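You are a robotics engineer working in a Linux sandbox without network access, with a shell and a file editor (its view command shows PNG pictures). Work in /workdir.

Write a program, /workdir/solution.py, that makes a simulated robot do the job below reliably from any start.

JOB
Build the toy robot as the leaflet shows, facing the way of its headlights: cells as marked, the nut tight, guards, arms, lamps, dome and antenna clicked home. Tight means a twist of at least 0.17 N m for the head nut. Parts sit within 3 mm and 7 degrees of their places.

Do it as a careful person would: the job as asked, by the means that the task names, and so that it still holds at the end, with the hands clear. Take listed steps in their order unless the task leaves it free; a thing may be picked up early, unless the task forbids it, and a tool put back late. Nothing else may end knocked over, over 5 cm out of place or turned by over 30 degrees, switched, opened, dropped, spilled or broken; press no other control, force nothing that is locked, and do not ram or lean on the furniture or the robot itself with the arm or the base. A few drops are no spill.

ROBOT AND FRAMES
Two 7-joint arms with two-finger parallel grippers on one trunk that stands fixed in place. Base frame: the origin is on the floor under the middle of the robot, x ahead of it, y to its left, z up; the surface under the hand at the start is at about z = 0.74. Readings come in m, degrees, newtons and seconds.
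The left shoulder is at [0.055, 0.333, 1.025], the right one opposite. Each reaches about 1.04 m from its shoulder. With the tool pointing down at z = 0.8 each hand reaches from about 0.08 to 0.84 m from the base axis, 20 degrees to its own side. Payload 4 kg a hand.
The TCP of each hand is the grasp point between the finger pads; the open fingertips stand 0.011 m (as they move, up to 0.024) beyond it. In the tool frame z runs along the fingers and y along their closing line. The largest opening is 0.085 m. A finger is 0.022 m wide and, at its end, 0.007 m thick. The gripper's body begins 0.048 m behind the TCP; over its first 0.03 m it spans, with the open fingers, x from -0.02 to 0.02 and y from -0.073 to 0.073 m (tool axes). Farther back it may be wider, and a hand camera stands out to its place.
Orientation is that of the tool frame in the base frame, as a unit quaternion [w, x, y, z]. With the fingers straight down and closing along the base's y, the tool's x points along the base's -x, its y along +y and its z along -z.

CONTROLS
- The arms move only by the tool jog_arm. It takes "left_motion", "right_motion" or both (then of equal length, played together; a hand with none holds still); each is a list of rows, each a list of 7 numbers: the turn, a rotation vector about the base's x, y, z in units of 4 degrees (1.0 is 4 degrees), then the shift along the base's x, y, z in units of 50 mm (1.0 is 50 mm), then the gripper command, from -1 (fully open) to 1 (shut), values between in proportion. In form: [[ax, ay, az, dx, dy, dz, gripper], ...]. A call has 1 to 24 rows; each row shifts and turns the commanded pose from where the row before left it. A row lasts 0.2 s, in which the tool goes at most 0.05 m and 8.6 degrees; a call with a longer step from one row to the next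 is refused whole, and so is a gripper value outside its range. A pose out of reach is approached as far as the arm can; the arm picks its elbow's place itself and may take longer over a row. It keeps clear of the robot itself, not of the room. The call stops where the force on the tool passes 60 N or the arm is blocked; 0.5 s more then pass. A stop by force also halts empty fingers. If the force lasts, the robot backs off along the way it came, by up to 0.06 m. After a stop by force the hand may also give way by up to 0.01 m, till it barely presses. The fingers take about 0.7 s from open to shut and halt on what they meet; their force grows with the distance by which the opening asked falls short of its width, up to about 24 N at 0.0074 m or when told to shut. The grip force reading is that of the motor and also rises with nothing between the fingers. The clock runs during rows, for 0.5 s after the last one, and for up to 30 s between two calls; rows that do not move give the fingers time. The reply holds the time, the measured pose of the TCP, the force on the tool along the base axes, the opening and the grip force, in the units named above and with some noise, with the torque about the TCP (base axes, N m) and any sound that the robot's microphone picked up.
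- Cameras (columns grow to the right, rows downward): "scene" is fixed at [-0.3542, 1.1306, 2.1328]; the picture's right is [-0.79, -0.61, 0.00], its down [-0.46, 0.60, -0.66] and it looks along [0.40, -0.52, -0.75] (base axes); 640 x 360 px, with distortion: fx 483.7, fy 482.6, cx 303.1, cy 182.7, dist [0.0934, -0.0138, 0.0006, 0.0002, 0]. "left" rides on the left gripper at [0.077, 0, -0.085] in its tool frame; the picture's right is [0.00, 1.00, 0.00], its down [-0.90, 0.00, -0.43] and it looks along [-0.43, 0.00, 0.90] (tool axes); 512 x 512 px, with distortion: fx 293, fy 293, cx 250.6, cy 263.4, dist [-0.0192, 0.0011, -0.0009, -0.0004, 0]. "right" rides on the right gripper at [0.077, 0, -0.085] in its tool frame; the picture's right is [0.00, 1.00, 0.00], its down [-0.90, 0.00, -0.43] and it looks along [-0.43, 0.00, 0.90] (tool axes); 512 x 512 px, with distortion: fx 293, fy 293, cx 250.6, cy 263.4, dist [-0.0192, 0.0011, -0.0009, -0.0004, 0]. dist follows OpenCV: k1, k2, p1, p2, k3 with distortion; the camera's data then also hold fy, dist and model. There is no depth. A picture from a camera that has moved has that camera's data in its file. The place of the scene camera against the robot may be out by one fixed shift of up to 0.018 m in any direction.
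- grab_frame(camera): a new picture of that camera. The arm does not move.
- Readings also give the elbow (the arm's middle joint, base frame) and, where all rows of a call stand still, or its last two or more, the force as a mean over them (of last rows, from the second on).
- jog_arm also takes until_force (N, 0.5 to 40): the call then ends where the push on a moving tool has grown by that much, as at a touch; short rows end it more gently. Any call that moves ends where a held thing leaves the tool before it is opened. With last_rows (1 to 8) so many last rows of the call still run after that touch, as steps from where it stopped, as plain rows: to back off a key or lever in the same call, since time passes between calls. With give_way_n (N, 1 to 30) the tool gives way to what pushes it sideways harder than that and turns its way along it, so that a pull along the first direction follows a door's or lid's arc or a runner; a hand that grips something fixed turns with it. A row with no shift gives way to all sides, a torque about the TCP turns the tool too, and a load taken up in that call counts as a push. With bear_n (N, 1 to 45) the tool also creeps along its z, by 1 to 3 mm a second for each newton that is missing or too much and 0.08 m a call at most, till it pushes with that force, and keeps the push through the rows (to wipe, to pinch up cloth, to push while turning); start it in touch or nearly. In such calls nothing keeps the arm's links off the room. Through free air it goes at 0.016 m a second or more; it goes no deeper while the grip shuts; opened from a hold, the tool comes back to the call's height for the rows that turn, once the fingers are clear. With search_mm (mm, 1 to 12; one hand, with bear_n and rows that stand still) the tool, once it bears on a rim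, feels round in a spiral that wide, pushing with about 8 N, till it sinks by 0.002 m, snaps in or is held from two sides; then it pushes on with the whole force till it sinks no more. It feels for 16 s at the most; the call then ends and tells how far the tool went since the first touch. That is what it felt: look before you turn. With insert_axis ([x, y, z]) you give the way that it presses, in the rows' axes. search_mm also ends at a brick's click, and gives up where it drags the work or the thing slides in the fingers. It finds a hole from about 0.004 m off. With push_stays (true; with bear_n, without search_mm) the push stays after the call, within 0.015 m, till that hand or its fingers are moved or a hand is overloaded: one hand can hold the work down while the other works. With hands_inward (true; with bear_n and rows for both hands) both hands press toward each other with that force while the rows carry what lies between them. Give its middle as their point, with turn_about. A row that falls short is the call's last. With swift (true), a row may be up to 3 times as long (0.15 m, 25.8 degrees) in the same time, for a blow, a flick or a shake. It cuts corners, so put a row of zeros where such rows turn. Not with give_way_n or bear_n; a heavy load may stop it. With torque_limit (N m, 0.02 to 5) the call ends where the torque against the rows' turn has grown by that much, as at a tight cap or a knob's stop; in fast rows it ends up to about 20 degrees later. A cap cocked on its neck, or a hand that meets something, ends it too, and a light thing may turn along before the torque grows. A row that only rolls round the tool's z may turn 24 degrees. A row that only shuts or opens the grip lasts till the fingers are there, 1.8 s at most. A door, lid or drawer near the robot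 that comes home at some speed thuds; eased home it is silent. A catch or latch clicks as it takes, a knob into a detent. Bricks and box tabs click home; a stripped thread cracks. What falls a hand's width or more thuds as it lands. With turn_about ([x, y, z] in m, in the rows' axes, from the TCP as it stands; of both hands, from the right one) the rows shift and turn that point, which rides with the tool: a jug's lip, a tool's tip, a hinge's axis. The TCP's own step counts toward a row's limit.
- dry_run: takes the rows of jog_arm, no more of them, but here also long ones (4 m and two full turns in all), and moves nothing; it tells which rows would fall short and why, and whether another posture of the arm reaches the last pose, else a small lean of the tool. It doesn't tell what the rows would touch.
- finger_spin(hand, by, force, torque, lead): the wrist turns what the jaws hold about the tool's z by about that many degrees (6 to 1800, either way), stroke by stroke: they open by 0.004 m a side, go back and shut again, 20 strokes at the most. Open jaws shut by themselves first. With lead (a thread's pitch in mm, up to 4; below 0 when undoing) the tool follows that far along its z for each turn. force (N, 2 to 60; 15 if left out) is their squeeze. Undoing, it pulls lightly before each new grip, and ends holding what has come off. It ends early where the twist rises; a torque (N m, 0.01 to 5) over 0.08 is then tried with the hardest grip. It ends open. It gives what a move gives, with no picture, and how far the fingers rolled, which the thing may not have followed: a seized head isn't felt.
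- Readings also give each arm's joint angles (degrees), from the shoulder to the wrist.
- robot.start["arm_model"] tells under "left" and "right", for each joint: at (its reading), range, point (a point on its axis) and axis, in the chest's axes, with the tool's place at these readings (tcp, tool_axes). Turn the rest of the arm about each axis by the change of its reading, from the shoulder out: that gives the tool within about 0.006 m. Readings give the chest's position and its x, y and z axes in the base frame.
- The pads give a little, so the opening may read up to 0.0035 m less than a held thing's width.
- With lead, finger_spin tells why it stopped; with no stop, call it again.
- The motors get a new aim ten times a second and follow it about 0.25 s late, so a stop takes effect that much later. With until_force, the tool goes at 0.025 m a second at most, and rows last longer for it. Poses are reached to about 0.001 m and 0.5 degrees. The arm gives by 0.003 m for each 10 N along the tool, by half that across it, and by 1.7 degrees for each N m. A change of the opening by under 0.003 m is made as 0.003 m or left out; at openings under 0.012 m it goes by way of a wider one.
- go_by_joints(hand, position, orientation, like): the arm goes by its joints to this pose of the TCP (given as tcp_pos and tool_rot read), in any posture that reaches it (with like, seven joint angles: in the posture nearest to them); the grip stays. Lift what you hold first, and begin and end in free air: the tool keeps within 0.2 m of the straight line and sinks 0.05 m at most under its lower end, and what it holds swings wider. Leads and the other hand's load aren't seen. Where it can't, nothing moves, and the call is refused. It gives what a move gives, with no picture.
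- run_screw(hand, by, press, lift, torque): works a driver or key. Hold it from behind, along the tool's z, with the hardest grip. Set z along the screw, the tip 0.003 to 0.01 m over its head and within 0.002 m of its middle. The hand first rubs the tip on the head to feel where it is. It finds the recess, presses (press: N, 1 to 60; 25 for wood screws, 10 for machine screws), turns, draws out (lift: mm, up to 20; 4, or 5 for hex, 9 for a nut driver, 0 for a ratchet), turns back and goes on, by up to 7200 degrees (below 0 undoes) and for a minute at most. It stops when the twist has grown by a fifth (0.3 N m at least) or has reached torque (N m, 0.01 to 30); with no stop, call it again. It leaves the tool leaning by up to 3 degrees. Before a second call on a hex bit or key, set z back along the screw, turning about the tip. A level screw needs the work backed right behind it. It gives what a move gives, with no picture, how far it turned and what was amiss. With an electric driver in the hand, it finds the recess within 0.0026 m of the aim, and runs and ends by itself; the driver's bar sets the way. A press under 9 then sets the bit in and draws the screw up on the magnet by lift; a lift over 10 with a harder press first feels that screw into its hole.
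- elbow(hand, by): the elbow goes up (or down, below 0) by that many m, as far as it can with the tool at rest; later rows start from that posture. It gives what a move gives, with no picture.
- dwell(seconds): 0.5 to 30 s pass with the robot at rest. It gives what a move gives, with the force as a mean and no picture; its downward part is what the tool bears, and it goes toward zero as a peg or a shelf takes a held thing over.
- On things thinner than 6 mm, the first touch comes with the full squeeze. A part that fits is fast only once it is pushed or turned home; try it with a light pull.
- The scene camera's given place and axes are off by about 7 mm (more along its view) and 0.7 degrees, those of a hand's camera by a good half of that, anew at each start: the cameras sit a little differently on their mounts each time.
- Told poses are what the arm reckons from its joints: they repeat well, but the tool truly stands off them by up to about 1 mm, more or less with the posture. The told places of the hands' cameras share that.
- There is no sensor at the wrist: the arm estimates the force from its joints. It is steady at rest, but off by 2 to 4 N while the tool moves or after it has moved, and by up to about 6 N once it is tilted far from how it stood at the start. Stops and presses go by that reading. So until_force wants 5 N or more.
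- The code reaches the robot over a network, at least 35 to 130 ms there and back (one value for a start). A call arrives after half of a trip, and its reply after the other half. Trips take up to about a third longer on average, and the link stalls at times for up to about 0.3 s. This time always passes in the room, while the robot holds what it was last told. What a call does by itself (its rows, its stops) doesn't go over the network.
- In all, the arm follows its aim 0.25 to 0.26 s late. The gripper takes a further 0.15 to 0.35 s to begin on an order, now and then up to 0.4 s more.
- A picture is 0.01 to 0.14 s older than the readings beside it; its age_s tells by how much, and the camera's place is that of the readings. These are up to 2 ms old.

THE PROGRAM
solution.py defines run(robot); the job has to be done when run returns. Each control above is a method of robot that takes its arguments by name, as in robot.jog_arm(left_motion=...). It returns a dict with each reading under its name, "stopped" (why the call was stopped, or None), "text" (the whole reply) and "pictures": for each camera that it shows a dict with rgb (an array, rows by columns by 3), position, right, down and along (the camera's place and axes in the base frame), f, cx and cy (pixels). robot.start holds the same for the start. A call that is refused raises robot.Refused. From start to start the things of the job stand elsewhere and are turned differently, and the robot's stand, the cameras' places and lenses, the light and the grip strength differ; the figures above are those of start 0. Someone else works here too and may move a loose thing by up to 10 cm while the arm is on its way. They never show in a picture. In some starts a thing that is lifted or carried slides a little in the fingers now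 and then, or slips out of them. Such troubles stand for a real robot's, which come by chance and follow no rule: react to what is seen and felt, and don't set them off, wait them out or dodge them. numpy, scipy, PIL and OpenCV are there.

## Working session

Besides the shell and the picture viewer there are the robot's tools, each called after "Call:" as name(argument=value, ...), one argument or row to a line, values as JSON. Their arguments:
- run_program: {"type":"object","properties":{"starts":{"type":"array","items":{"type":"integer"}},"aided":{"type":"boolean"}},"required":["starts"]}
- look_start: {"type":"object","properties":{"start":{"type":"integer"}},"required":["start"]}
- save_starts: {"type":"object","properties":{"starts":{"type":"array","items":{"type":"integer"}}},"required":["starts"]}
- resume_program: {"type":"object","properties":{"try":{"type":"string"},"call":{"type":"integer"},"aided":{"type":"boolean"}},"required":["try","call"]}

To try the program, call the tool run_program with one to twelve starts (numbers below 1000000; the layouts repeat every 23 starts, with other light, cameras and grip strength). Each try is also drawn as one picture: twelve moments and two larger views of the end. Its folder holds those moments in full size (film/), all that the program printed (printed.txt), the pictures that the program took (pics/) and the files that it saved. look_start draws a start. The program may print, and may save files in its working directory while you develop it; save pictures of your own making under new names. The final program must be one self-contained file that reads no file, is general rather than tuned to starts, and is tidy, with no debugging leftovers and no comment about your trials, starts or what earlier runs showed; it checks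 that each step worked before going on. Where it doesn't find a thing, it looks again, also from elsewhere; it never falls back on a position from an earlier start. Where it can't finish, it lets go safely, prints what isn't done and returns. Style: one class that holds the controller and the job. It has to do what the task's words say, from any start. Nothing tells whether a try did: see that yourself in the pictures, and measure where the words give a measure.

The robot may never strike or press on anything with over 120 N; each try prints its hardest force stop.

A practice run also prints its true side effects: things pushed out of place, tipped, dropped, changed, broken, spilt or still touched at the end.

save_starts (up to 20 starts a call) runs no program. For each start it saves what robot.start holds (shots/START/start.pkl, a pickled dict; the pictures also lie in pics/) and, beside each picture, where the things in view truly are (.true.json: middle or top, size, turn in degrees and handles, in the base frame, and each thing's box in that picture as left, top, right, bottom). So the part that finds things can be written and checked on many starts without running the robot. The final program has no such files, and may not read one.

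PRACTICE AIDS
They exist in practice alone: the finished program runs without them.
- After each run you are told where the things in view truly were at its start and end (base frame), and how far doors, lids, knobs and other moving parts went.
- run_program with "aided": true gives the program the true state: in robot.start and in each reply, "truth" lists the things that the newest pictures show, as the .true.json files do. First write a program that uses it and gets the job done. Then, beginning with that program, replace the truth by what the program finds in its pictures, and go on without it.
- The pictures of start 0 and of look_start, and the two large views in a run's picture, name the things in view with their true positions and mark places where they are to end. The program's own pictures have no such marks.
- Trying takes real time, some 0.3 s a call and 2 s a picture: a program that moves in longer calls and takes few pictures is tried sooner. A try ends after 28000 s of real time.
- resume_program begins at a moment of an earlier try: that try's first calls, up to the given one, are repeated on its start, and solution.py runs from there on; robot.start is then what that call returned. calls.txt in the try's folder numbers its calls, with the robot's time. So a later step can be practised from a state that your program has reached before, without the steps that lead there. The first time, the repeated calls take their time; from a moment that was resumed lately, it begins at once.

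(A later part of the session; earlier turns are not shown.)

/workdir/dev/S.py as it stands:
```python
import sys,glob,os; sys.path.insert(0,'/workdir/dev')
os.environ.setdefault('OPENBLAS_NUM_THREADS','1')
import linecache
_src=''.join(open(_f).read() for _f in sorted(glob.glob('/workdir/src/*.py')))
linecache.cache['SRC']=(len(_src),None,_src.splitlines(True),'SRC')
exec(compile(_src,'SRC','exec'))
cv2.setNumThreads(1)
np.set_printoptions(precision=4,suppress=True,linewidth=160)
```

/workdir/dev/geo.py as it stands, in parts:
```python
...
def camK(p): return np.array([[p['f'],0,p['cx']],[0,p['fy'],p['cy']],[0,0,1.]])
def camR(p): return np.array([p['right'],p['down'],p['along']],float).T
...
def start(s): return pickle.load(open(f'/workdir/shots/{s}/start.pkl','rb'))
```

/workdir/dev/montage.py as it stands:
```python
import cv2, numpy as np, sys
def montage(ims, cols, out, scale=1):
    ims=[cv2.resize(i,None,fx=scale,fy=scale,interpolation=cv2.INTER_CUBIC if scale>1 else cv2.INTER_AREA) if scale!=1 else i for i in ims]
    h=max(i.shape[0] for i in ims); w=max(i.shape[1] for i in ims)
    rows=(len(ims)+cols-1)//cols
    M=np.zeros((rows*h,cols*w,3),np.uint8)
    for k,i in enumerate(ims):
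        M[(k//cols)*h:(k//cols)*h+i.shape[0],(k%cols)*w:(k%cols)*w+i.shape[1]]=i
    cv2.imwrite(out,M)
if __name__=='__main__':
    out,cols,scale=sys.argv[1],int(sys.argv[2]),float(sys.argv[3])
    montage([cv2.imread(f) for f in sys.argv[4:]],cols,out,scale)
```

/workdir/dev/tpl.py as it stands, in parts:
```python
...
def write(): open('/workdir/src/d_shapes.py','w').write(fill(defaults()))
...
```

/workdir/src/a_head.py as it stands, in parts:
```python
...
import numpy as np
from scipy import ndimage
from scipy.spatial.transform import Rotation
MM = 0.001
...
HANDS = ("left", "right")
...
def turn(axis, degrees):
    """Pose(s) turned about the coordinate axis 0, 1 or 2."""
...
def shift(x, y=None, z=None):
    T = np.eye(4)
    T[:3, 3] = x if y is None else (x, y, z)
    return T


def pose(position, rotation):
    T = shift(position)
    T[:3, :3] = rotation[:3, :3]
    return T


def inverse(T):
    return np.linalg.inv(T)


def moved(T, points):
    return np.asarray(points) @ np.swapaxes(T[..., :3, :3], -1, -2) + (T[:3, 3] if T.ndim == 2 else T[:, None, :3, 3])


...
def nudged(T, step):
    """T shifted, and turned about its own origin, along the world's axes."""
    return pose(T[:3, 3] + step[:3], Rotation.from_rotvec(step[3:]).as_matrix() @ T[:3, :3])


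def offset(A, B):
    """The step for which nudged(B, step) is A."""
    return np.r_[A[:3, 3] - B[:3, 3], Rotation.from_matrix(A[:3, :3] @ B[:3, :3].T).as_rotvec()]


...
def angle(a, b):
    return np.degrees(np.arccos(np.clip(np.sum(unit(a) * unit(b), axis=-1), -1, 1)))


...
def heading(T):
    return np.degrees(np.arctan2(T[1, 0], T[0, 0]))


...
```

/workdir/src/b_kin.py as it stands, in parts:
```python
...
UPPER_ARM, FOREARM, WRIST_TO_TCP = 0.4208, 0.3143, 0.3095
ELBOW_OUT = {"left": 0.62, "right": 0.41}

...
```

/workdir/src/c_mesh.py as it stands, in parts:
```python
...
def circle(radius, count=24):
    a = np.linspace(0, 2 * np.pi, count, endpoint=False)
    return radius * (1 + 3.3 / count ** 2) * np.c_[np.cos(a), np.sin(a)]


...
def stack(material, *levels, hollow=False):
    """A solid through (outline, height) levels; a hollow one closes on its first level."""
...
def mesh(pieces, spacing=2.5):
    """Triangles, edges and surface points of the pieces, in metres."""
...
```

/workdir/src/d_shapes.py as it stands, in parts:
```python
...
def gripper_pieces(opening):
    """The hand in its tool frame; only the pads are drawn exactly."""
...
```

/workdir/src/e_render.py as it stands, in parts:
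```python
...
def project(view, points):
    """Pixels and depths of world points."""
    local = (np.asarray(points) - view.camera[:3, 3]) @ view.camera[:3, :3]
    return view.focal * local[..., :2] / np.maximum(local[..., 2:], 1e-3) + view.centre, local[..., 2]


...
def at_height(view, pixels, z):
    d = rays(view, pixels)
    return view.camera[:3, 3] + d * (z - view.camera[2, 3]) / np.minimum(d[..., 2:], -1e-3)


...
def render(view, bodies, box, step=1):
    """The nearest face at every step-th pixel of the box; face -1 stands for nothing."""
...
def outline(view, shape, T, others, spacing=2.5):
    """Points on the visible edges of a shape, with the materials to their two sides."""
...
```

View /workdir/view/a.png

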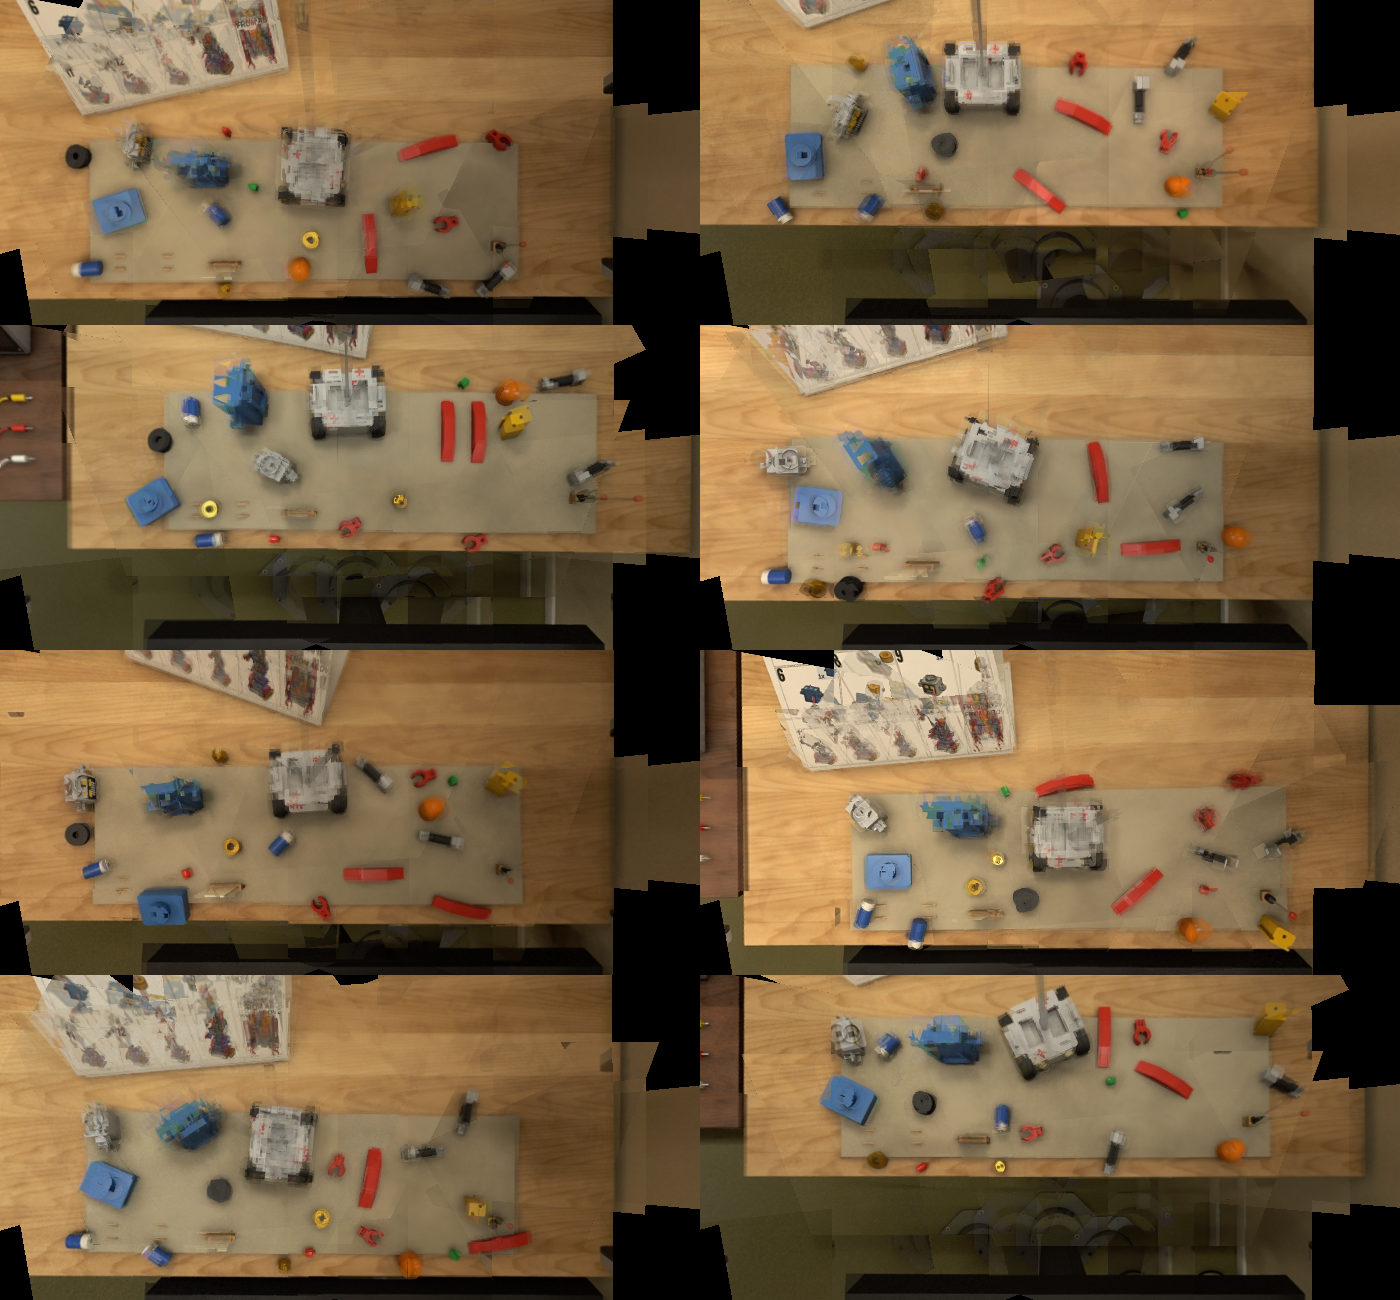

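```bash
cd /workdir && cat > src/g_fit.py <<'E'


# ---------------------------------------------------------------- fitting shapes to edges

def bystanders(view, shape, T, bodies):
    """Those of the bodies, and the fingers, that may hide a shape or lie right behind it."""
    eye = view.camera[:3, 3]
    centre = moved(T, shape.centre) - eye
    spread = lambda radius, to: np.degrees(np.arcsin(min(1.0, radius / np.linalg.norm(to))))
    near = []
    for other, place in list(bodies) + [(view.fingers, view.tool)]:
        to = moved(place, other.centre) - eye
        if other is not shape or place is not T:
            if angle(centre, to) < spread(shape.radius, centre) + spread(other.radius, to):
                near.append((other, place))
    return near


def edge_places(view, edge, pixels, reach):
    """Where the picture has an edge across from each outline point, and how far to trust it."""
    steps = np.arange(-reach - 2.5, reach + 2.6, 0.5)
    along = edge.normal[:, ::-1] * (1, -1)
    grid = pixels[:, None] + steps[:, None] * edge.normal[:, None]
    profile = sum(cv2.remap(view.image, (grid + k * along[:, None]).astype(np.float32), None, cv2.INTER_CUBIC,
                            borderMode=cv2.BORDER_REPLICATE).astype(np.float32) for k in (-1, 0, 1)) / 3
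    slope = np.linalg.norm(profile[:, 6:-2] - profile[:, 2:-6], axis=2) / 2
    low, here, high = slope[:, :-2], slope[:, 1:-1], slope[:, 2:]
    first, second = (colour_index(view, side) for side in (profile[:, :-10], profile[:, 10:]))
    a, b = edge.materials[:, :1], edge.materials[:, 1:]
    suits = COLOUR_FITS[first, a] * COLOUR_FITS[second, b]
    suits = suits * np.where(a == b, 0.5, 1 - 0.8 * np.maximum(COLOUR_FITS[first, b] * (b > 0), COLOUR_FITS[second, a] * (a > 0)))
    merit = (here >= low) & (here >= high)
    merit = merit * here ** 2 / (here ** 2 + 36) * (0.05 + suits)
    rows = np.arange(len(pixels))
    best = rows, np.argmax(merit * here ** 0.25 * np.exp(-0.5 * (steps[5:-5] / reach) ** 2), axis=1)
    shifts = steps[5:-5][best[1]] + 0.25 * (low - high)[best] / np.minimum((low - 2 * here + high)[best], -1e-6)
    trust = np.minimum(1.0, 2.5 * merit[best]) * np.where(edge.plain, 1.0, 0.4)
    return pixels + np.clip(shifts, -reach - 1, reach + 1)[:, None] * edge.normal, trust


def sighting(view, shape, T, bodies, reach):
    """The outline of a shape in a view, matched to the picture's edges."""
    size = view.focal[0] * shape.radius / np.linalg.norm(moved(T, shape.centre) - view.camera[:3, 3])
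    edge = outline(view, shape, T, bystanders(view, shape, T, bodies), np.clip(size / 25, 1.2, 3.5))
    if edge is not None:
        edge.found, edge.trust = edge_places(view, edge, project(view, moved(T, edge.points))[0], reach)
    return edge


def evidence(view, edge, T, reach, slack):
    """Normal equations for nudging T; the camera may be off by the slack (metres)."""
    world = moved(T, edge.points)
    pixels, depth = project(view, world)
    miss = np.sum((edge.found - pixels) * edge.normal, axis=1)
    slope = np.c_[edge.normal * view.focal, -np.sum(edge.normal * (pixels - view.centre), axis=1)]
    slope = slope / depth[:, None] @ view.camera[:3, :3].T
    camera = np.c_[slope, np.cross(world - view.camera[:3, 3], slope)] * slack * (1, 1, 1, 2, 2, 2)
    swelling = 0.2 * np.diff(edge.materials == 0, axis=1) * np.where(edge.materials[:, :1] == 0, -1, 1)
    J = np.c_[slope, np.cross(world - T[:3, 3], slope), camera, swelling]
    weight = edge.trust / (1 + (miss / (0.2 + 0.3 * reach)) ** 2) ** 2
    weight = weight / (0.4 ** 2 * (1 + weight.sum() / 120))
    H, b = J.T @ (J * weight[:, None]), J.T @ (weight * miss)
    through = H[:6, 6:] @ np.linalg.inv(H[6:, 6:] + np.eye(7))
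    return H[:6, :6] - through @ H[6:, :6], b[:6] - through @ b[6:], np.minimum(1, 2 * edge.trust) * (np.abs(miss) < 1.2)


def certainty(metres, degrees, frame=None):
    """The information matrix of spreads along, and about, the axes of a frame."""
    spread = np.r_[np.broadcast_to(metres, 3), np.radians(np.broadcast_to(degrees, 3))]
    axes = np.eye(6) if frame is None else np.kron(np.eye(2), frame[:3, :3])
    return axes @ np.diag(spread ** -2.0) @ axes.T


def fit(shape, guess, prior, views, bodies, reaches=(5, 3, 2, 1.5), slack=0.4 * MM, start=None):
    """The pose near the guess that suits the views, and the share of its outline that they bear out."""
    T = guess if start is None else start
    H, matched = prior, []
    for reach in reaches:
        edges = [(view, sighting(view, shape, T, bodies, reach)) for view in views]
        for _ in range(3):
            H, b, matched = prior, prior @ offset(guess, T), []
            for view, edge in edges:
                if edge is not None:
                    more_H, more_b, good = evidence(view, edge, T, reach, slack)
                    H, b, matched = H + more_H, b + more_b, matched + list(good)
            T = nudged(T, np.linalg.solve(H, b))
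    return Record(T=T, information=H, seen=len(matched), match=np.sum(matched) / max(len(matched), 1))


def calibrate(views, landmarks, reaches):
    """Corrects the cameras' mounts, and the landmarks' poses, from the fingers and the landmarks."""
    size = 6 * (len(HANDS) + len(landmarks))
    bodies = lambda: [(mark.shape, mark.T) for mark in landmarks]
    guesses = [mark.T for mark in landmarks]
    mounts = {view.hand: inverse(view.tool) @ view.camera for view in views}
    for reach in reaches:
        pairs = [(view, k, sighting(view, mark.shape, mark.T, bodies()[:k] + bodies()[k + 1:], reach))
                 for view in views for k, mark in enumerate(landmarks)]
        pairs += [(view, None, sighting(view, view.fingers, view.tool, [], 2 * reach)) for view in views]
        for _ in range(3):
            priors = [certainty(4 * MM, 0.6)] * len(HANDS) + [mark.prior for mark in landmarks]
            H = linalg.block_diag(*priors)
            b = H @ np.concatenate([offset(MOUNT, mounts[hand]) for hand in HANDS]
                                   + [offset(guess, mark.T) for guess, mark in zip(guesses, landmarks)])
            for view, k, edge in pairs:
                if edge is None:
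                    continue
                T = view.tool if k is None else landmarks[k].T
                more_H, more_b, _ = evidence(view, edge, T, reach * (2 if k is None else 1), (0.3 if k is None else 0.4) * MM)
                link = np.zeros((6, size))
                carried = np.eye(6)
                carried[:3, 3:] = np.cross(T[:3, 3] - view.camera[:3, 3], np.eye(3))
                link[:, 6 * HANDS.index(view.hand):][:, :6] = -carried @ np.kron(np.eye(2), view.tool[:3, :3])
                if k is not None:
                    link[:, 6 * (len(HANDS) + k):][:, :6] = np.eye(6)
                H, b = H + link.T @ more_H @ link, b + link.T @ more_b
            steps = np.linalg.solve(H, b).reshape(-1, 6)
            mounts = {hand: nudged(mounts[hand], step) for hand, step in zip(HANDS, steps)}
            for mark, step in zip(landmarks, steps[len(HANDS):]):
                mark.T = nudged(mark.T, step)
            for view in views:
                view.camera = view.tool @ mounts[view.hand]
    return mounts
E
cat > src/f_colour.py <<'E'


COLOUR_FITS = np.full((1, len(MATERIALS)), 0.6)
def colour_index(view, colours):
    return np.zeros(colours.shape[:-1], int)
E
sed -i 's/^from scipy import ndimage/from scipy import linalg, ndimage/' src/a_head.py
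python - <<'E'
s=open('/workdir/src/b_kin.py').read()
s=s.replace('ELBOW_OUT =','MOUNT = pose([0.0765, 0, -0.085], Rotation.from_euler("zy", [90, -25.5], degrees=True).as_matrix())\nELBOW_OUT =')
open('/workdir/src/b_kin.py','w').write(s)
E
cd dev; cat > V.py <<'E'
from S import *
import pickle,geo,time,functools
from montage import montage
@functools.lru_cache(None)
def fing(w): return mesh(gripper_pieces(w),20)
def mkview(p,cam=None):
    K=geo.camK(p); m=cv2.initUndistortRectifyMap(K,np.array(p['dist']),None,K,p['rgb'].shape[1::-1],cv2.CV_32FC1)
    im=cv2.remap(p['rgb'],*m,cv2.INTER_CUBIC,borderMode=cv2.BORDER_REPLICATE)
    h=p['hand']; c=pose(p['position'],Rotation.from_matrix(geo.camR(p)).as_matrix())
    return Record(image=im,camera=(c if cam is None else cam).copy(),focal=np.array([p['f'],p['fy']]),centre=np.array([p['cx'],p['cy']]),hand=h,tool=c@inverse(MOUNT),told=p['tools'][h],opening=p['widths'][h],fingers=fing(round(p['widths'][h],4)),name=p.get('name'),truth=p.get('truth'),white=np.ones(3))
def load(s,run='008'): return [mkview(p) for p in pickle.load(open(f'/workdir/runs/{run}_start{s}/log.pkl','rb'))]
def draw(view,bodies,c=None,half=None,size=330,others=[],gam=0.8):
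    s0,T0=bodies[0]
    c=moved(T0,s0.centre) if c is None else np.array(c); half=half or s0.radius*1.15
    uv,d=project(view,c); r=half/max(d,.01)*293; s=size/(2*r)
    M=np.array([[-s,0,size/2+s*uv[0]],[0,-s,size/2+s*uv[1]]])
    im=cv2.warpAffine((255*(np.clip(view.image,0,255)/255)**gam)[:,:,::-1].astype(np.uint8),M,(size,size),flags=cv2.INTER_CUBIC)
    for k,(sh,T) in enumerate(bodies):
        o=outline(view,sh,T,bystanders(view,sh,T,bodies+others),max(1,5/s))
        if o is None: continue
        for p in project(view,moved(T,o.points))[0]@M[:,:2].T+M[:,2]:
            cv2.circle(im,(int(p[0]*16),int(p[1]*16)),12,(0,255,0) if k==0 else (255,255,0),-1,cv2.LINE_AA,4)
    return im
def at(x,y,z,yaw): return shift(x,y,z)@turn(2,yaw)
def label(im,t): cv2.putText(im,t,(2,12),0,0.42,(0,0,0),3); cv2.putText(im,t,(2,12),0,0.42,(255,255,255),1); return im
E
python - <<'E'
from V import *
print(MOUNT)
V=load(3); print(V[0].truth[0], V[0].truth[1])
for v in V: print(v.name,v.hand,(offset(v.tool,v.told)*1000).round(2))
p=pickle.load(open(f'/workdir/runs/008_start3/log.pkl','rb'))[3]; print({k:v for k,v in p.items() if k not in('rgb','truth','tools')})
E
```

```text
[[ 0.     -0.9026 -0.4305  0.0765]
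 [ 1.      0.      0.      0.    ]
 [ 0.     -0.4305  0.9026 -0.085 ]
 [ 0.      0.      0.      1.    ]]
{'name': 'robot drive base', 'centre': [0.633, 0.058, 0.857], 'size': [0.136, 0.128, 0.218], 'yaw': 92.0, 'tilt': 0, 'foot_top_z': [0.748, 0.966]} {'name': 'round cell', 'centre': [0.369, 0.329, 0.753], 'size': [0.05, 0.026, 0.026], 'yaw': -86.0, 'tilt': 0, 'foot_top_z': [0.74, 0.766]}
start left [-0.83 -0.36 -0.32  0.07  1.58 -0.21]
start right [ 0.04 -0.78 -0.05 -0.07  0.69  0.31]
survey left [-0.48 -1.01 -0.4   0.23 -0.35 -0.49]
survey right [-0.07  0.07  0.53  0.87 -0.16 -0.17]
survey right [ 0.39 -0.2   0.63 -0.69  0.7   1.67]
base right [-0.11 -0.14  0.31  0.89  1.4   1.03]
base right [ 0.09 -0.35  0.18  0.04  1.92  1.05]
survey left [-0.55 -0.85 -0.36 -1.05  1.3   0.42]
base left [-0.91 -0.83 -0.48  0.46  1.84  0.35]
base left [-0.49 -0.57 -0.72  0.96 -0.54  1.38]
{'position': array([ 0.45  , -0.1839,  1.1455]), 'right': array([ 1.    , -0.0016,  0.003 ]), 'down': array([-0.0027, -0.9029,  0.4297]), 'along': array([ 0.002 , -0.4297, -0.9029]), 'f': 293.0, 'cx': 250.6, 'cy': 263.4, 'fy': 293.0, 'dist': array([-0.0192,  0.0011, -0.0009, -0.0004,  0.    ]), 'model': 'radial', 'age_s': 0.041, 'name': 'survey', 'hand': 'right', 'widths': {'left': 0.085, 'right': 0.085}, 'q': array([10.2, 12. ,  0.3, 90.2, -0.1, 77.5, 80. ])}
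```

```bash
cd /workdir/dev; python - <<'E'
from V import *
for s in (0,2,3,6,7,20):
  V=load(s)
  for h in HANDS:
    W=[v for v in V if v.hand==h]
    D=np.array([v.camera[:3,3]-v.told[:3,3] for v in W]); R=np.array([v.tool[:3,:3] for v in W])
    loc=np.einsum('nji,nj->ni',R,D)*1000-[76.5,0,-85]
    A=np.concatenate([np.c_[r,np.eye(3)] for r in R]); x=np.linalg.lstsq(np.r_[A,1e-1*np.eye(6)],np.r_[(D*1000-R@[76.5,0,-85]).ravel(),np.zeros(6)],rcond=None)[0]
    print(s,h,' '.join(str(l.round(1)) for l in loc),'|',x.round(2),(A@x-(D*1000-R@[76.5,0,-85]).ravel()).std().round(2))
S=geo.start(3); print(S['text'][:1500])
E
grep -n "grab_frame" -A3 ../runs/008_start3/calls.txt | head -20
```

```text
0 left [-0.5  0.5 -0. ] [ 0.  -0.6  0.1] [-0.4 -0.4  0.5] [-0.4 -0.3  0.5] [-0.4  0.7  0.2] | [ 0.19  0.16 -0.11  0.66  0.43 -0.32] 0.16
0 right [ 0.2  0.4 -0.8] [ 0.8  0.  -0.3] [ 1.1 -0.  -0.4] [ 1.1  0.4 -0.3] [-0.1  0.5 -0.6] | [ 0.36 -0.15  0.09  0.15  0.66  0.57] 0.16
2 left [1.1 0.1 0.4] [0.3 0.6 0.3] [0.2 0.5 0.1] [ 0.7  0.5 -0. ] [1.1 0.2 0.1] | [ 0.48 -0.02 -0.09 -0.57  0.15 -0.3 ] 0.1
2 right [ 0.5 -0.9 -0.4] [-0.2 -0.4 -0.6] [-0.  -0.7 -0.6] [-0.1 -0.7 -0.4] [ 0.3 -0.7 -0.7] | [ 0.3  -0.33  0.01 -0.23 -0.44  0.54] 0.11
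3 left [ 0.8 -0.4  0.3] [0.9 0.6 0.4] [0.9 0.6 0.4] [1.2 0.4 0.4] [ 0.8 -0.5  0.5] | [ 0.4   0.14  0.69 -0.44 -0.57  0.26] 0.1
3 right [-0.  -0.8  0.1] [ 0.1 -0.1 -0.5] [-0.2  0.4 -0.6] [-0.1 -0.2 -0.3] [-0.1 -0.4 -0.2] | [ 0.31 -0.21 -0.04  0.34 -0.34  0.3 ] 0.19
6 left [0.8 0.7 0.6] [-0.1 -0.1  0.3] [-0.1  0.2  0.4] [0.3 0.7 0.2] [0.5 0.7 0.4] | [ 0.6   0.01  0.68 -0.21  0.65  0.3 ] 0.12
6 right [ 1.2  0.2 -0.2] [ 0.5 -0.6 -0.4] [ 0.5 -0.7  0.1] [ 0.6 -0.4 -0.2] [ 0.7  0.4 -0.3] | [ 0.39  0.17  0.79 -0.75  0.08  0.98] 0.11
7 left [-0.1 -0.3  0.4] [ 1.1 -0.7  0.2] [ 0.5 -0.8  0.3] [ 0.4 -0.8 -0.1] [-0.1 -0.4  0.8] | [ 0.57 -0.08  0.34  0.73 -0.2   0.08] 0.15
7 right [-0.2  0.4 -0.6] [ 0.6  0.4 -0.3] [ 0.9  0.3 -0.6] [ 0.3  0.5 -0.6] [-0.7  0.6  0.1] | [ 0.19 -0.06  0.77  0.43  0.53  1.22] 0.14
20 left [0.3 0.7 0.3] [-0.4 -0.1  0.3] [-0.5 -0.   0. ] [-0.5  0.8  0.1] [0.  0.7 0.1] | [ 0.23  0.07  0.63 -0.04  0.74  0.48] 0.14
20 right [ 0.7  0.3 -0.6] [ 0.3 -0.4 -0.2] [ 0.4 -0.4 -0.6] [ 0.8 -0.2 -0.4] [ 0.1  0.5 -0.7] | [ 0.15  0.13  0.56 -0.54  0.28  1.05] 0.12
time: 0.0
left_tcp_pos: [0.4855, 0.244, 1.0318]
left_tool_rot: [0.0, -0.001, 1.0, 0.0]
left_contact_force: [0.0, 0.0, 0.0]
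left_ft_torque: [0.0, 0.0, 0.0]
left_grip_width: 0.085
left_finger_force: 0.1
left_joint angles: [-8.9, 20.8, -28.8, 86.4, 10.1, 75.5, 159.1]
left_elbow: [0.2039, 0.359, 1.4191]
right_tcp_pos: [0.4468, -0.1089, 1.0457]
right_tool_rot: [0.0, 0.0, 1.0, 0.0]
right_contact_force: [0.0, 0.0, 0.0]
right_ft_torque: [0.0, 0.0, 0.0]
right_grip_width: 0.085
right_finger_force: 0.0
right_joint angles: [7.8, 22.5, -32.5, 82.3, 12.1, 78.8, 139.3]
right_elbow: [0.2172, -0.315, 1.4151]
chest position: [-0.0001, 0.0, 1.0248]
chest axes: [[1.0, 0.0, 0.0], [0.0, 1.0, 0.0], [0.0, 0.0, 1.0]]
4:4 6.0 s grab_frame
5-5 7.4 s elbow
6-6 10.3 s jog_arm
7-7 11.4 s dwell
8:8 11.4 s grab_frame
9-9 13.2 s jog_arm
10-10 14.3 s dwell
11:11 14.3 s grab_frame
12-12 15.8 s jog_arm
13-13 16.8 s dwell
14:14 16.9 s grab_frame
15-15 17.8 s elbow
16-16 20.1 s jog_arm
17-17 21.2 s dwell
18:18 21.3 s grab_frame
19-19 22.1 s elbow
20-20 25.5 s jog_arm
21-21 28.0 s jog_arm
--
23:23 29.1 s grab_frame
```

```bash
cd /workdir/dev; sed -i 's/pose(\[0.0765, 0, -0.085\]/pose([0.0769, 0, -0.0847]/' ../src/b_kin.py; cat > c1.py <<'E'
from V import *
STARTS=(0,2,3,6,7,9,10,11,12,14,16,20)
def truthof(V):
    out=[]
    for v in V:
        for t in v.truth or []:
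            if not any(t['name']==u['name'] and t['centre']==u['centre'] for u in out): out.append(t)
    return out
if __name__=='__main__':
  ims=[]
  for s in STARTS:
    V=load(s); b=[t for t in truthof(V) if 'base' in t['name']][0]
    m=Record(shape=SHAPES['base'],T=at(*b['centre'][:2],.748,b['yaw']-90),prior=certainty([.02,.02,.0001],[.02,.02,5]))
    t=time.time(); M=calibrate(V,[m],(8,5,3,2,1.5)); t=time.time()-t
    out=[]
    for v in V:
        f=fit(m.shape,m.T,certainty(.003,1),[v],[],(2,1.5),slack=1e-6)
        if f.seen>200: out.append(np.r_[offset(f.T,m.T)*1000,f.match])
    fs=[fit(v.fingers,v.tool,certainty(.003,.01),[v],[],(2,1.5),slack=1e-6) for v in V]
    print(s,'%.1fs'%t,[(offset(M[h],MOUNT)*1000).round(1) for h in HANDS],((m.T[:3,3]-b['centre'])[:2]*1000).round(1),'rms',np.sqrt((np.array(out)**2).mean(0)).round(2),np.mean([offset(f.T,v.tool)[:3]@v.tool[:3,:3]*1000 for f,v in zip(fs,V)],0).round(2))
    ims.append(draw(V[5],[(m.shape,m.T)],size=300))
  montage(ims,6,'../view/a.png')
E
python c1.py
```

```text
0 0.5s [array([ -3.8,  -2.6,   6.5,  -9.4,  11.2, -32.5]), array([ -0.3,  -0.6,  -3.8,  -1.2,   5.7, -11.2])] [0.4 0.9] rms [ 0.9   0.98  2.04  5.96  7.32 17.26  0.71] [ 0.12  0.03 -0.04]
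2 0.5s [array([-1.6,  0.4,  6.8, -2.8, -2.4, -5. ]), array([ -0.4,  -1.9,   2.7, -11.6,  10. ,  -8.8])] [-0.5 -0.1] rms [0.93 0.44 1.55 4.33 7.6  2.18 0.76] [-0.09  0.09  0.37]
3 0.5s [array([-1.1,  2.9,  2.3, 11.8, -0.5, 10.3]), array([ -0.8,   0.8,   4.5,  -4.5,  -2.1, -10.4])] [ 1.8 -1.5] rms [1.21 1.13 2.16 3.67 8.06 4.16 0.62] [ 0.23  0.1  -0.26]
6 0.5s [array([-1.1,  8. ,  3. , 41.2, -3.5, 49.9]), array([-6. , -0.5,  4.9,  5.2,  1.3,  1.9])] [-0.9 -0.8] rms [ 0.97  0.76  1.41  3.52  4.69 11.18  0.67] [0.05 0.09 0.05]
7 0.5s [array([ -4. ,  -1.4,   1.6,   2. ,   4. , -10.5]), array([ -1.4,  -0.6,   1.9,   1.2,  -3.4, -20.1])] [0.  1.2] rms [1.26 0.86 2.52 4.89 6.01 6.19 0.76] [0.04 0.03 0.06]
9 0.4s [array([ -4. ,  -1.8,   8. , -10.1,  20. ,   1.9]), array([-2.2,  0.4,  0.5,  2.5, 22.4, -9.3])] [ 0.1 -1.4] rms [1.17 0.52 2.92 7.59 6.84 4.74 0.72] [ 0.29 -0.23 -0.56]
10 0.5s [array([-2.8, -2.3,  1.9,  3.4, 16.4,  0.2]), array([-2.1, -1.8,  6.5,  1.9,  5.4, -2. ])] [ 0.8 -0.5] rms [0.79 0.82 2.33 4.23 8.92 3.57 0.69] [ 0.11 -0.   -0.14]
11 0.5s [array([ 1.5, -0.6, -4.6, -3. , 13.1,  2.8]), array([ 0.3, -2.4,  1.8, -7.6, -4.3, -2.6])] [ 0.5 -1.1] rms [0.83 0.64 3.3  6.2  3.31 1.37 0.73] [ 0.08 -0.02 -0.  ]
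12 0.5s [array([ 2.4, -0.7, -3.5, -6.7,  3.2,  4.7]), array([-5.3,  0.7,  1. , -0.7, 31.8, 23.7])] [1.4 0.3] rms [1.02 0.66 3.54 4.85 6.91 7.76 0.68] [ 0.14  0.07 -0.04]
14 0.5s [array([-2.7,  0.8,  3.7,  8.3,  7.7,  1.3]), array([ -0.5,  -0.7,  -4. , -14.2,   1.1,  -5.1])] [-1.4  0.7] rms [1.   0.69 1.62 5.6  4.05 3.1  0.73] [ 0.09  0.01 -0.09]
16 0.5s [array([-0. ,  1.6,  2.9,  2.8,  5.3, -2.9]), array([-1.4, -2.5, -3. , -0.1,  7.2, -3.7])] [ 1.5 -0.7] rms [0.78 0.45 2.15 2.79 3.75 1.07 0.77] [ 0.11 -0.    0.15]
20 0.5s [array([-2.5,  1.8,  4.4, 11.6,  4.3,  3.9]), array([-1.3,  0.2,  2.6, -5.7, -2.2,  5.8])] [0.  0.4] rms [0.69 0.31 1.83 4.45 5.59 0.79 0.72] [ 0.12 -0.    0.37]
```

View /workdir/view/a.png

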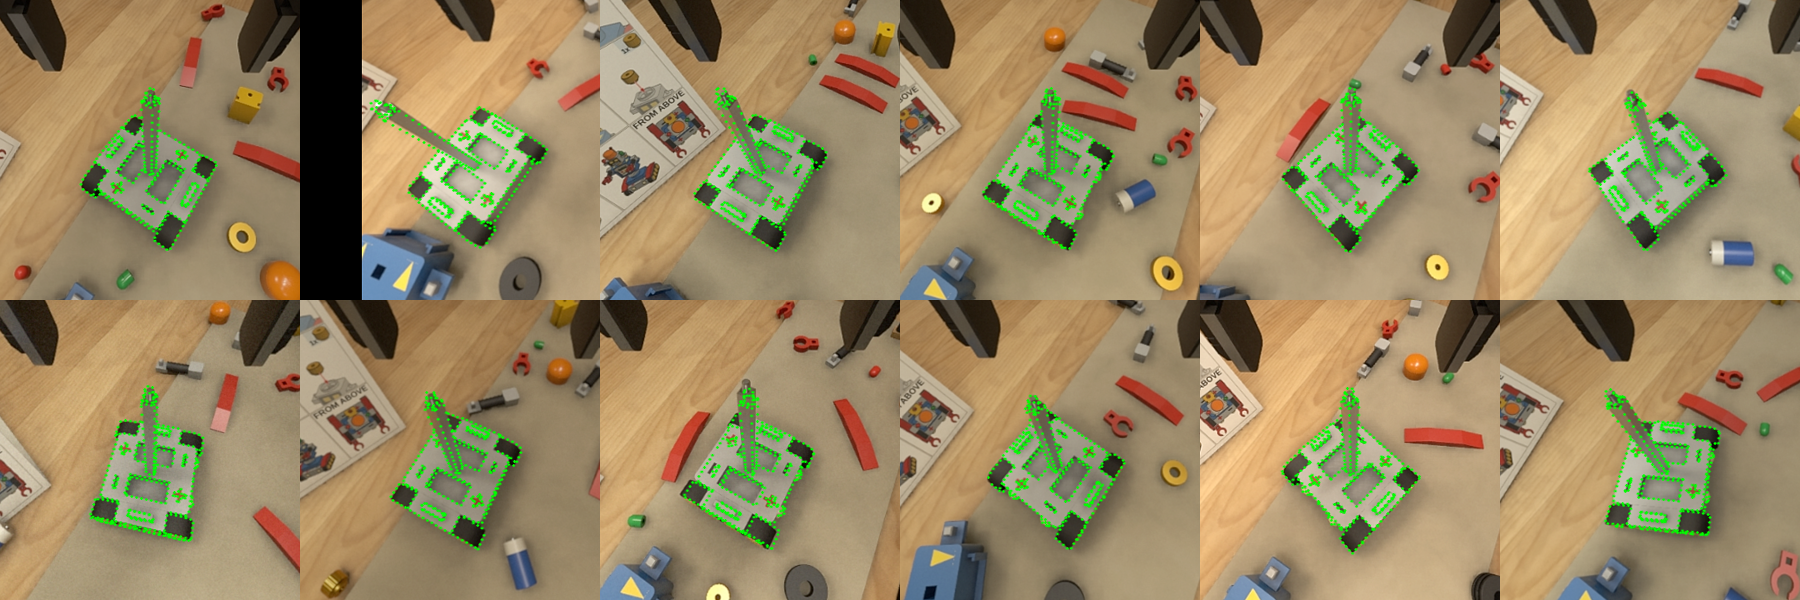

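```bash
cd /workdir/dev; cat > lab.py <<'E'
from c1 import *
KIND={'robot drive base':'base','round cell':'cell','battery cover':'cover','waist ring':'waist ring','robot torso':'torso','chest panel':'panel','robot backpack':'backpack','neck ring':'neck ring','robot head':'head','robot claw':'claw','track guard':'guard','head nut':'nut','robot arm':'arm'}
def tpose(t):
    k=KIND[t['name']]; sh=SHAPES[k]; T=turn(2,t['yaw']-(0 if k=='guard' else 90)); T[:3,3]=np.array(t['centre'])-T[:3,:3]@sh.centre; return k,T
if __name__=='__main__':
  data=[]; ims=[]
  for s in STARTS:
    V=load(s); tr=truthof(V); b=[t for t in tr if 'base' in t['name']][0]; pn=[t for t in tr if 'panel' in t['name']][0]['centre']
    m=Record(shape=SHAPES['base'],T=at(*b['centre'][:2],.748,b['yaw']-90),prior=certainty([.002,.002,.0001],[.02,.02,1]))
    calibrate(V,[m],(10,8,6,5,4,3,3,2))
    B=[(m.shape,m.T)]; bad=[]
    for t in tr:
        if t['name'] not in KIND or 'base' in t['name']: continue
        k,T=tpose(t)
        if t['tilt']>2: bad.append(t['centre']); continue
        f=max((fit(SHAPES[k],T@shift(SHAPES[k].centre)@turn(2,a)@shift(-SHAPES[k].centre),certainty(.002,2),V,B,(3,2)) for a in ((0,90,180,270) if s==0 or k in('arm','claw') else (0,))),key=lambda f:f.match)
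        if s==0: print(k,round(f.match,2),round(heading(f.T)-t['yaw']),(offset(f.T,T)[:3]*1000).round(1))
        if f.match>.55: B.append((SHAPES[k],f.T))
        else: bad.append(t['centre'])
    for v in V:
        d=render(v,B+[(v.fingers,v.tool)],np.array([0,0,512,512])); lab=d.materials[d.face]
        lab[d.body[d.face]==len(B)]=13
        P=at_height(v,np.stack(np.meshgrid(np.arange(512),np.arange(512)),-1),.748); x,y=P[...,0]-pn[0],P[...,1]-pn[1]
        lab[(lab==0)&(x>-.025)&(x<.23)&(y>-.57)&(y<.26)]=1
        lab[(lab==0)&(((x>.26)&(x<.45)&(y<-.2)&(y>-.72))|((x>-.05)&(x<.3)&((abs(y+.68)<.07)|(abs(y-.37)<.07))))]=2
        ok=ndimage.minimum_filter(lab,3)==ndimage.maximum_filter(lab,3); ok[(lab<3)&(ndimage.maximum_filter(lab,9)>2)]=False
        ok[440:]=False; ok[(np.arange(512)[:,None]>370)&(abs(np.arange(512)-256)>120)]=False
        w=np.median(v.image[ok&(lab==1)],axis=0) if (ok&(lab==1)).sum()>3000 else None
        if w is None: continue
        rng=np.random.default_rng(0); c=[];l=[]
        for k in range(1,14):
            px=v.image[ok&(lab==k)]
            if len(px): px=px[rng.permutation(len(px))[:600]]; c.append(px); l+=[k]*len(px)
        data.append((s,v.hand,v.name,w,np.concatenate(c),np.array(l)))
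  pickle.dump(data,open('lab.pkl','wb'))
  for s in STARTS:
    print(s,' | '.join('%s %s'%(h[0],' '.join('%d/%.2f/%.2f'%(d[3][1],np.log(d[3][0]/d[3][1]),np.log(d[3][2]/d[3][1])) for d in data if d[0]==s and d[1]==h)) for h in HANDS))
E
python lab.py; python -c "import matplotlib; print(matplotlib.__version__)"
```

```text
cover 0.77 90 [ 0.8  0.5 -4.5]
torso 0.7 -90 [ 1.   0.6 -3.1]
panel 0.47 -90 [2.3 0.1 1. ]
backpack 0.63 271 [ 1.2  0.4 -1.4]
neck ring 0.7 180 [ 1.3  0.4 -2.7]
head 0.63 90 [ 0.9  0.8 -3.4]
claw 0.68 270 [ 0.9  1.4 -2.8]
guard 0.92 -89 [ 1.8  0.8 -1.1]
guard 0.73 270 [ 1.4  1.4 -1.6]
nut 0.58 -270 [-0.8 -0.4 -2.1]
0 l 133/0.16/-0.33 147/0.15/-0.32 144/0.16/-0.32 125/0.17/-0.32 131/0.16/-0.32 | r 100/0.16/-0.30 114/0.15/-0.29 95/0.16/-0.31 113/0.14/-0.30 113/0.14/-0.28
2 l 127/0.14/-0.30 149/0.13/-0.29 118/0.14/-0.30 130/0.14/-0.29 141/0.14/-0.29 | r 163/0.17/-0.30 149/0.17/-0.30 152/0.19/-0.30 133/0.18/-0.31 140/0.17/-0.31
3 l 133/0.09/-0.26 134/0.09/-0.23 158/0.09/-0.25 139/0.10/-0.24 135/0.11/-0.25 | r 125/0.13/-0.27 120/0.15/-0.27 132/0.13/-0.28 123/0.12/-0.28 134/0.13/-0.27
6 l 135/0.13/-0.29 134/0.11/-0.30 143/0.12/-0.29 130/0.16/-0.29 145/0.14/-0.31 | r 112/0.16/-0.31 131/0.14/-0.32 103/0.17/-0.32 120/0.15/-0.29 124/0.15/-0.31
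7 l 152/0.14/-0.27 155/0.13/-0.28 155/0.14/-0.28 143/0.14/-0.28 131/0.15/-0.28 | r 124/0.15/-0.28 132/0.15/-0.27 133/0.15/-0.29 134/0.15/-0.27 131/0.16/-0.28
9 l 147/0.13/-0.25 165/0.13/-0.25 147/0.13/-0.27 145/0.14/-0.28 134/0.15/-0.27 | r 115/0.13/-0.25 132/0.11/-0.25 118/0.13/-0.26 137/0.10/-0.25 129/0.10/-0.24
10 l 166/0.15/-0.30 161/0.13/-0.30 158/0.14/-0.30 141/0.16/-0.30 135/0.16/-0.31 | r 126/0.13/-0.28 137/0.14/-0.28 144/0.13/-0.28 133/0.13/-0.29 143/0.13/-0.28
11 l 133/0.17/-0.31 137/0.16/-0.30 128/0.17/-0.32 131/0.17/-0.32 114/0.18/-0.32 | r 105/0.19/-0.32 98/0.17/-0.34 90/0.19/-0.34 108/0.17/-0.33 106/0.16/-0.32
12 l 148/0.15/-0.31 170/0.13/-0.29 163/0.14/-0.31 123/0.16/-0.31 132/0.17/-0.31 | r 125/0.16/-0.30 138/0.17/-0.29 142/0.16/-0.29 126/0.15/-0.30 133/0.15/-0.30
14 l 140/0.11/-0.26 155/0.10/-0.26 143/0.11/-0.26 132/0.12/-0.26 139/0.12/-0.26 | r 104/0.17/-0.31 115/0.15/-0.31 119/0.16/-0.31 118/0.16/-0.32 126/0.15/-0.31
16 l 153/0.12/-0.29 160/0.11/-0.30 147/0.12/-0.30 138/0.14/-0.28 140/0.15/-0.29 | r 119/0.20/-0.32 142/0.19/-0.32 130/0.20/-0.32 145/0.18/-0.32 135/0.19/-0.31
20 l 143/0.14/-0.28 127/0.13/-0.29 134/0.13/-0.28 128/0.15/-0.29 122/0.14/-0.29 | r 138/0.13/-0.27 126/0.13/-0.28 132/0.13/-0.28 117/0.14/-0.28 134/0.13/-0.28Traceback (most recent call last):
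  File "<string>", line 1, in <module>
    import matplotlib; print(matplotlib.__version__)
    ^^^^^^^^^^^^^^^^^
ModuleNotFoundError: No module named 'matplotlib'
```

```bash
cd /workdir/dev; cat > plotc.py <<'E'
from V import *
def feat(c):
    l=np.log(c+12.); return np.stack([l[...,0]-l[...,1],l[...,2]-l[...,1],np.log(c.mean(-1)+12)-np.log(140)],-1)
def loadlab(f='lab.pkl'):
    data=pickle.load(open(f,'rb'))
    return np.concatenate([d[4]/d[3]*128 for d in data]),np.concatenate([d[5] for d in data])
if __name__=='__main__':
  C,L=loadlab(); F=feat(C); ims=[]
  for k in range(1,14):
    f=F[L==k]; pair=[]
    for a,b,ra,rb in ((0,1,(-.9,2),(-1.6,1.3)),(2,1,(-2.3,.8),(-1.6,1.3))):
        H=np.histogram2d(f[:,b],f[:,a],200,[rb,ra])[0][::-1]; im=cv2.applyColorMap((255*np.log1p(H)/np.log1p(H.max())).astype(np.uint8),cv2.COLORMAP_INFERNO)
        u=int(-ra[0]/np.ptp(ra)*200); v=int(rb[1]/np.ptp(rb)*200); im[v,::4]=255; im[::4,u]=255; im[:,-1]=128; im[-1]=128
        ims.append(label(im,MATERIALS[k]+' '+str(len(f))))
  montage(ims,8,'../view/a.png')
E
python plotc.py
```

```text
/workdir/dev/plotc.py:12: RuntimeWarning: invalid value encountered in divide
  H=np.histogram2d(f[:,b],f[:,a],200,[rb,ra])[0][::-1]; im=cv2.applyColorMap((255*np.log1p(H)/np.log1p(H.max())).astype(np.uint8),cv2.COLORMAP_INFERNO)
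/workdir/dev/plotc.py:12: RuntimeWarning: invalid value encountered in cast
  H=np.histogram2d(f[:,b],f[:,a],200,[rb,ra])[0][::-1]; im=cv2.applyColorMap((255*np.log1p(H)/np.log1p(H.max())).astype(np.uint8),cv2.COLORMAP_INFERNO)
```

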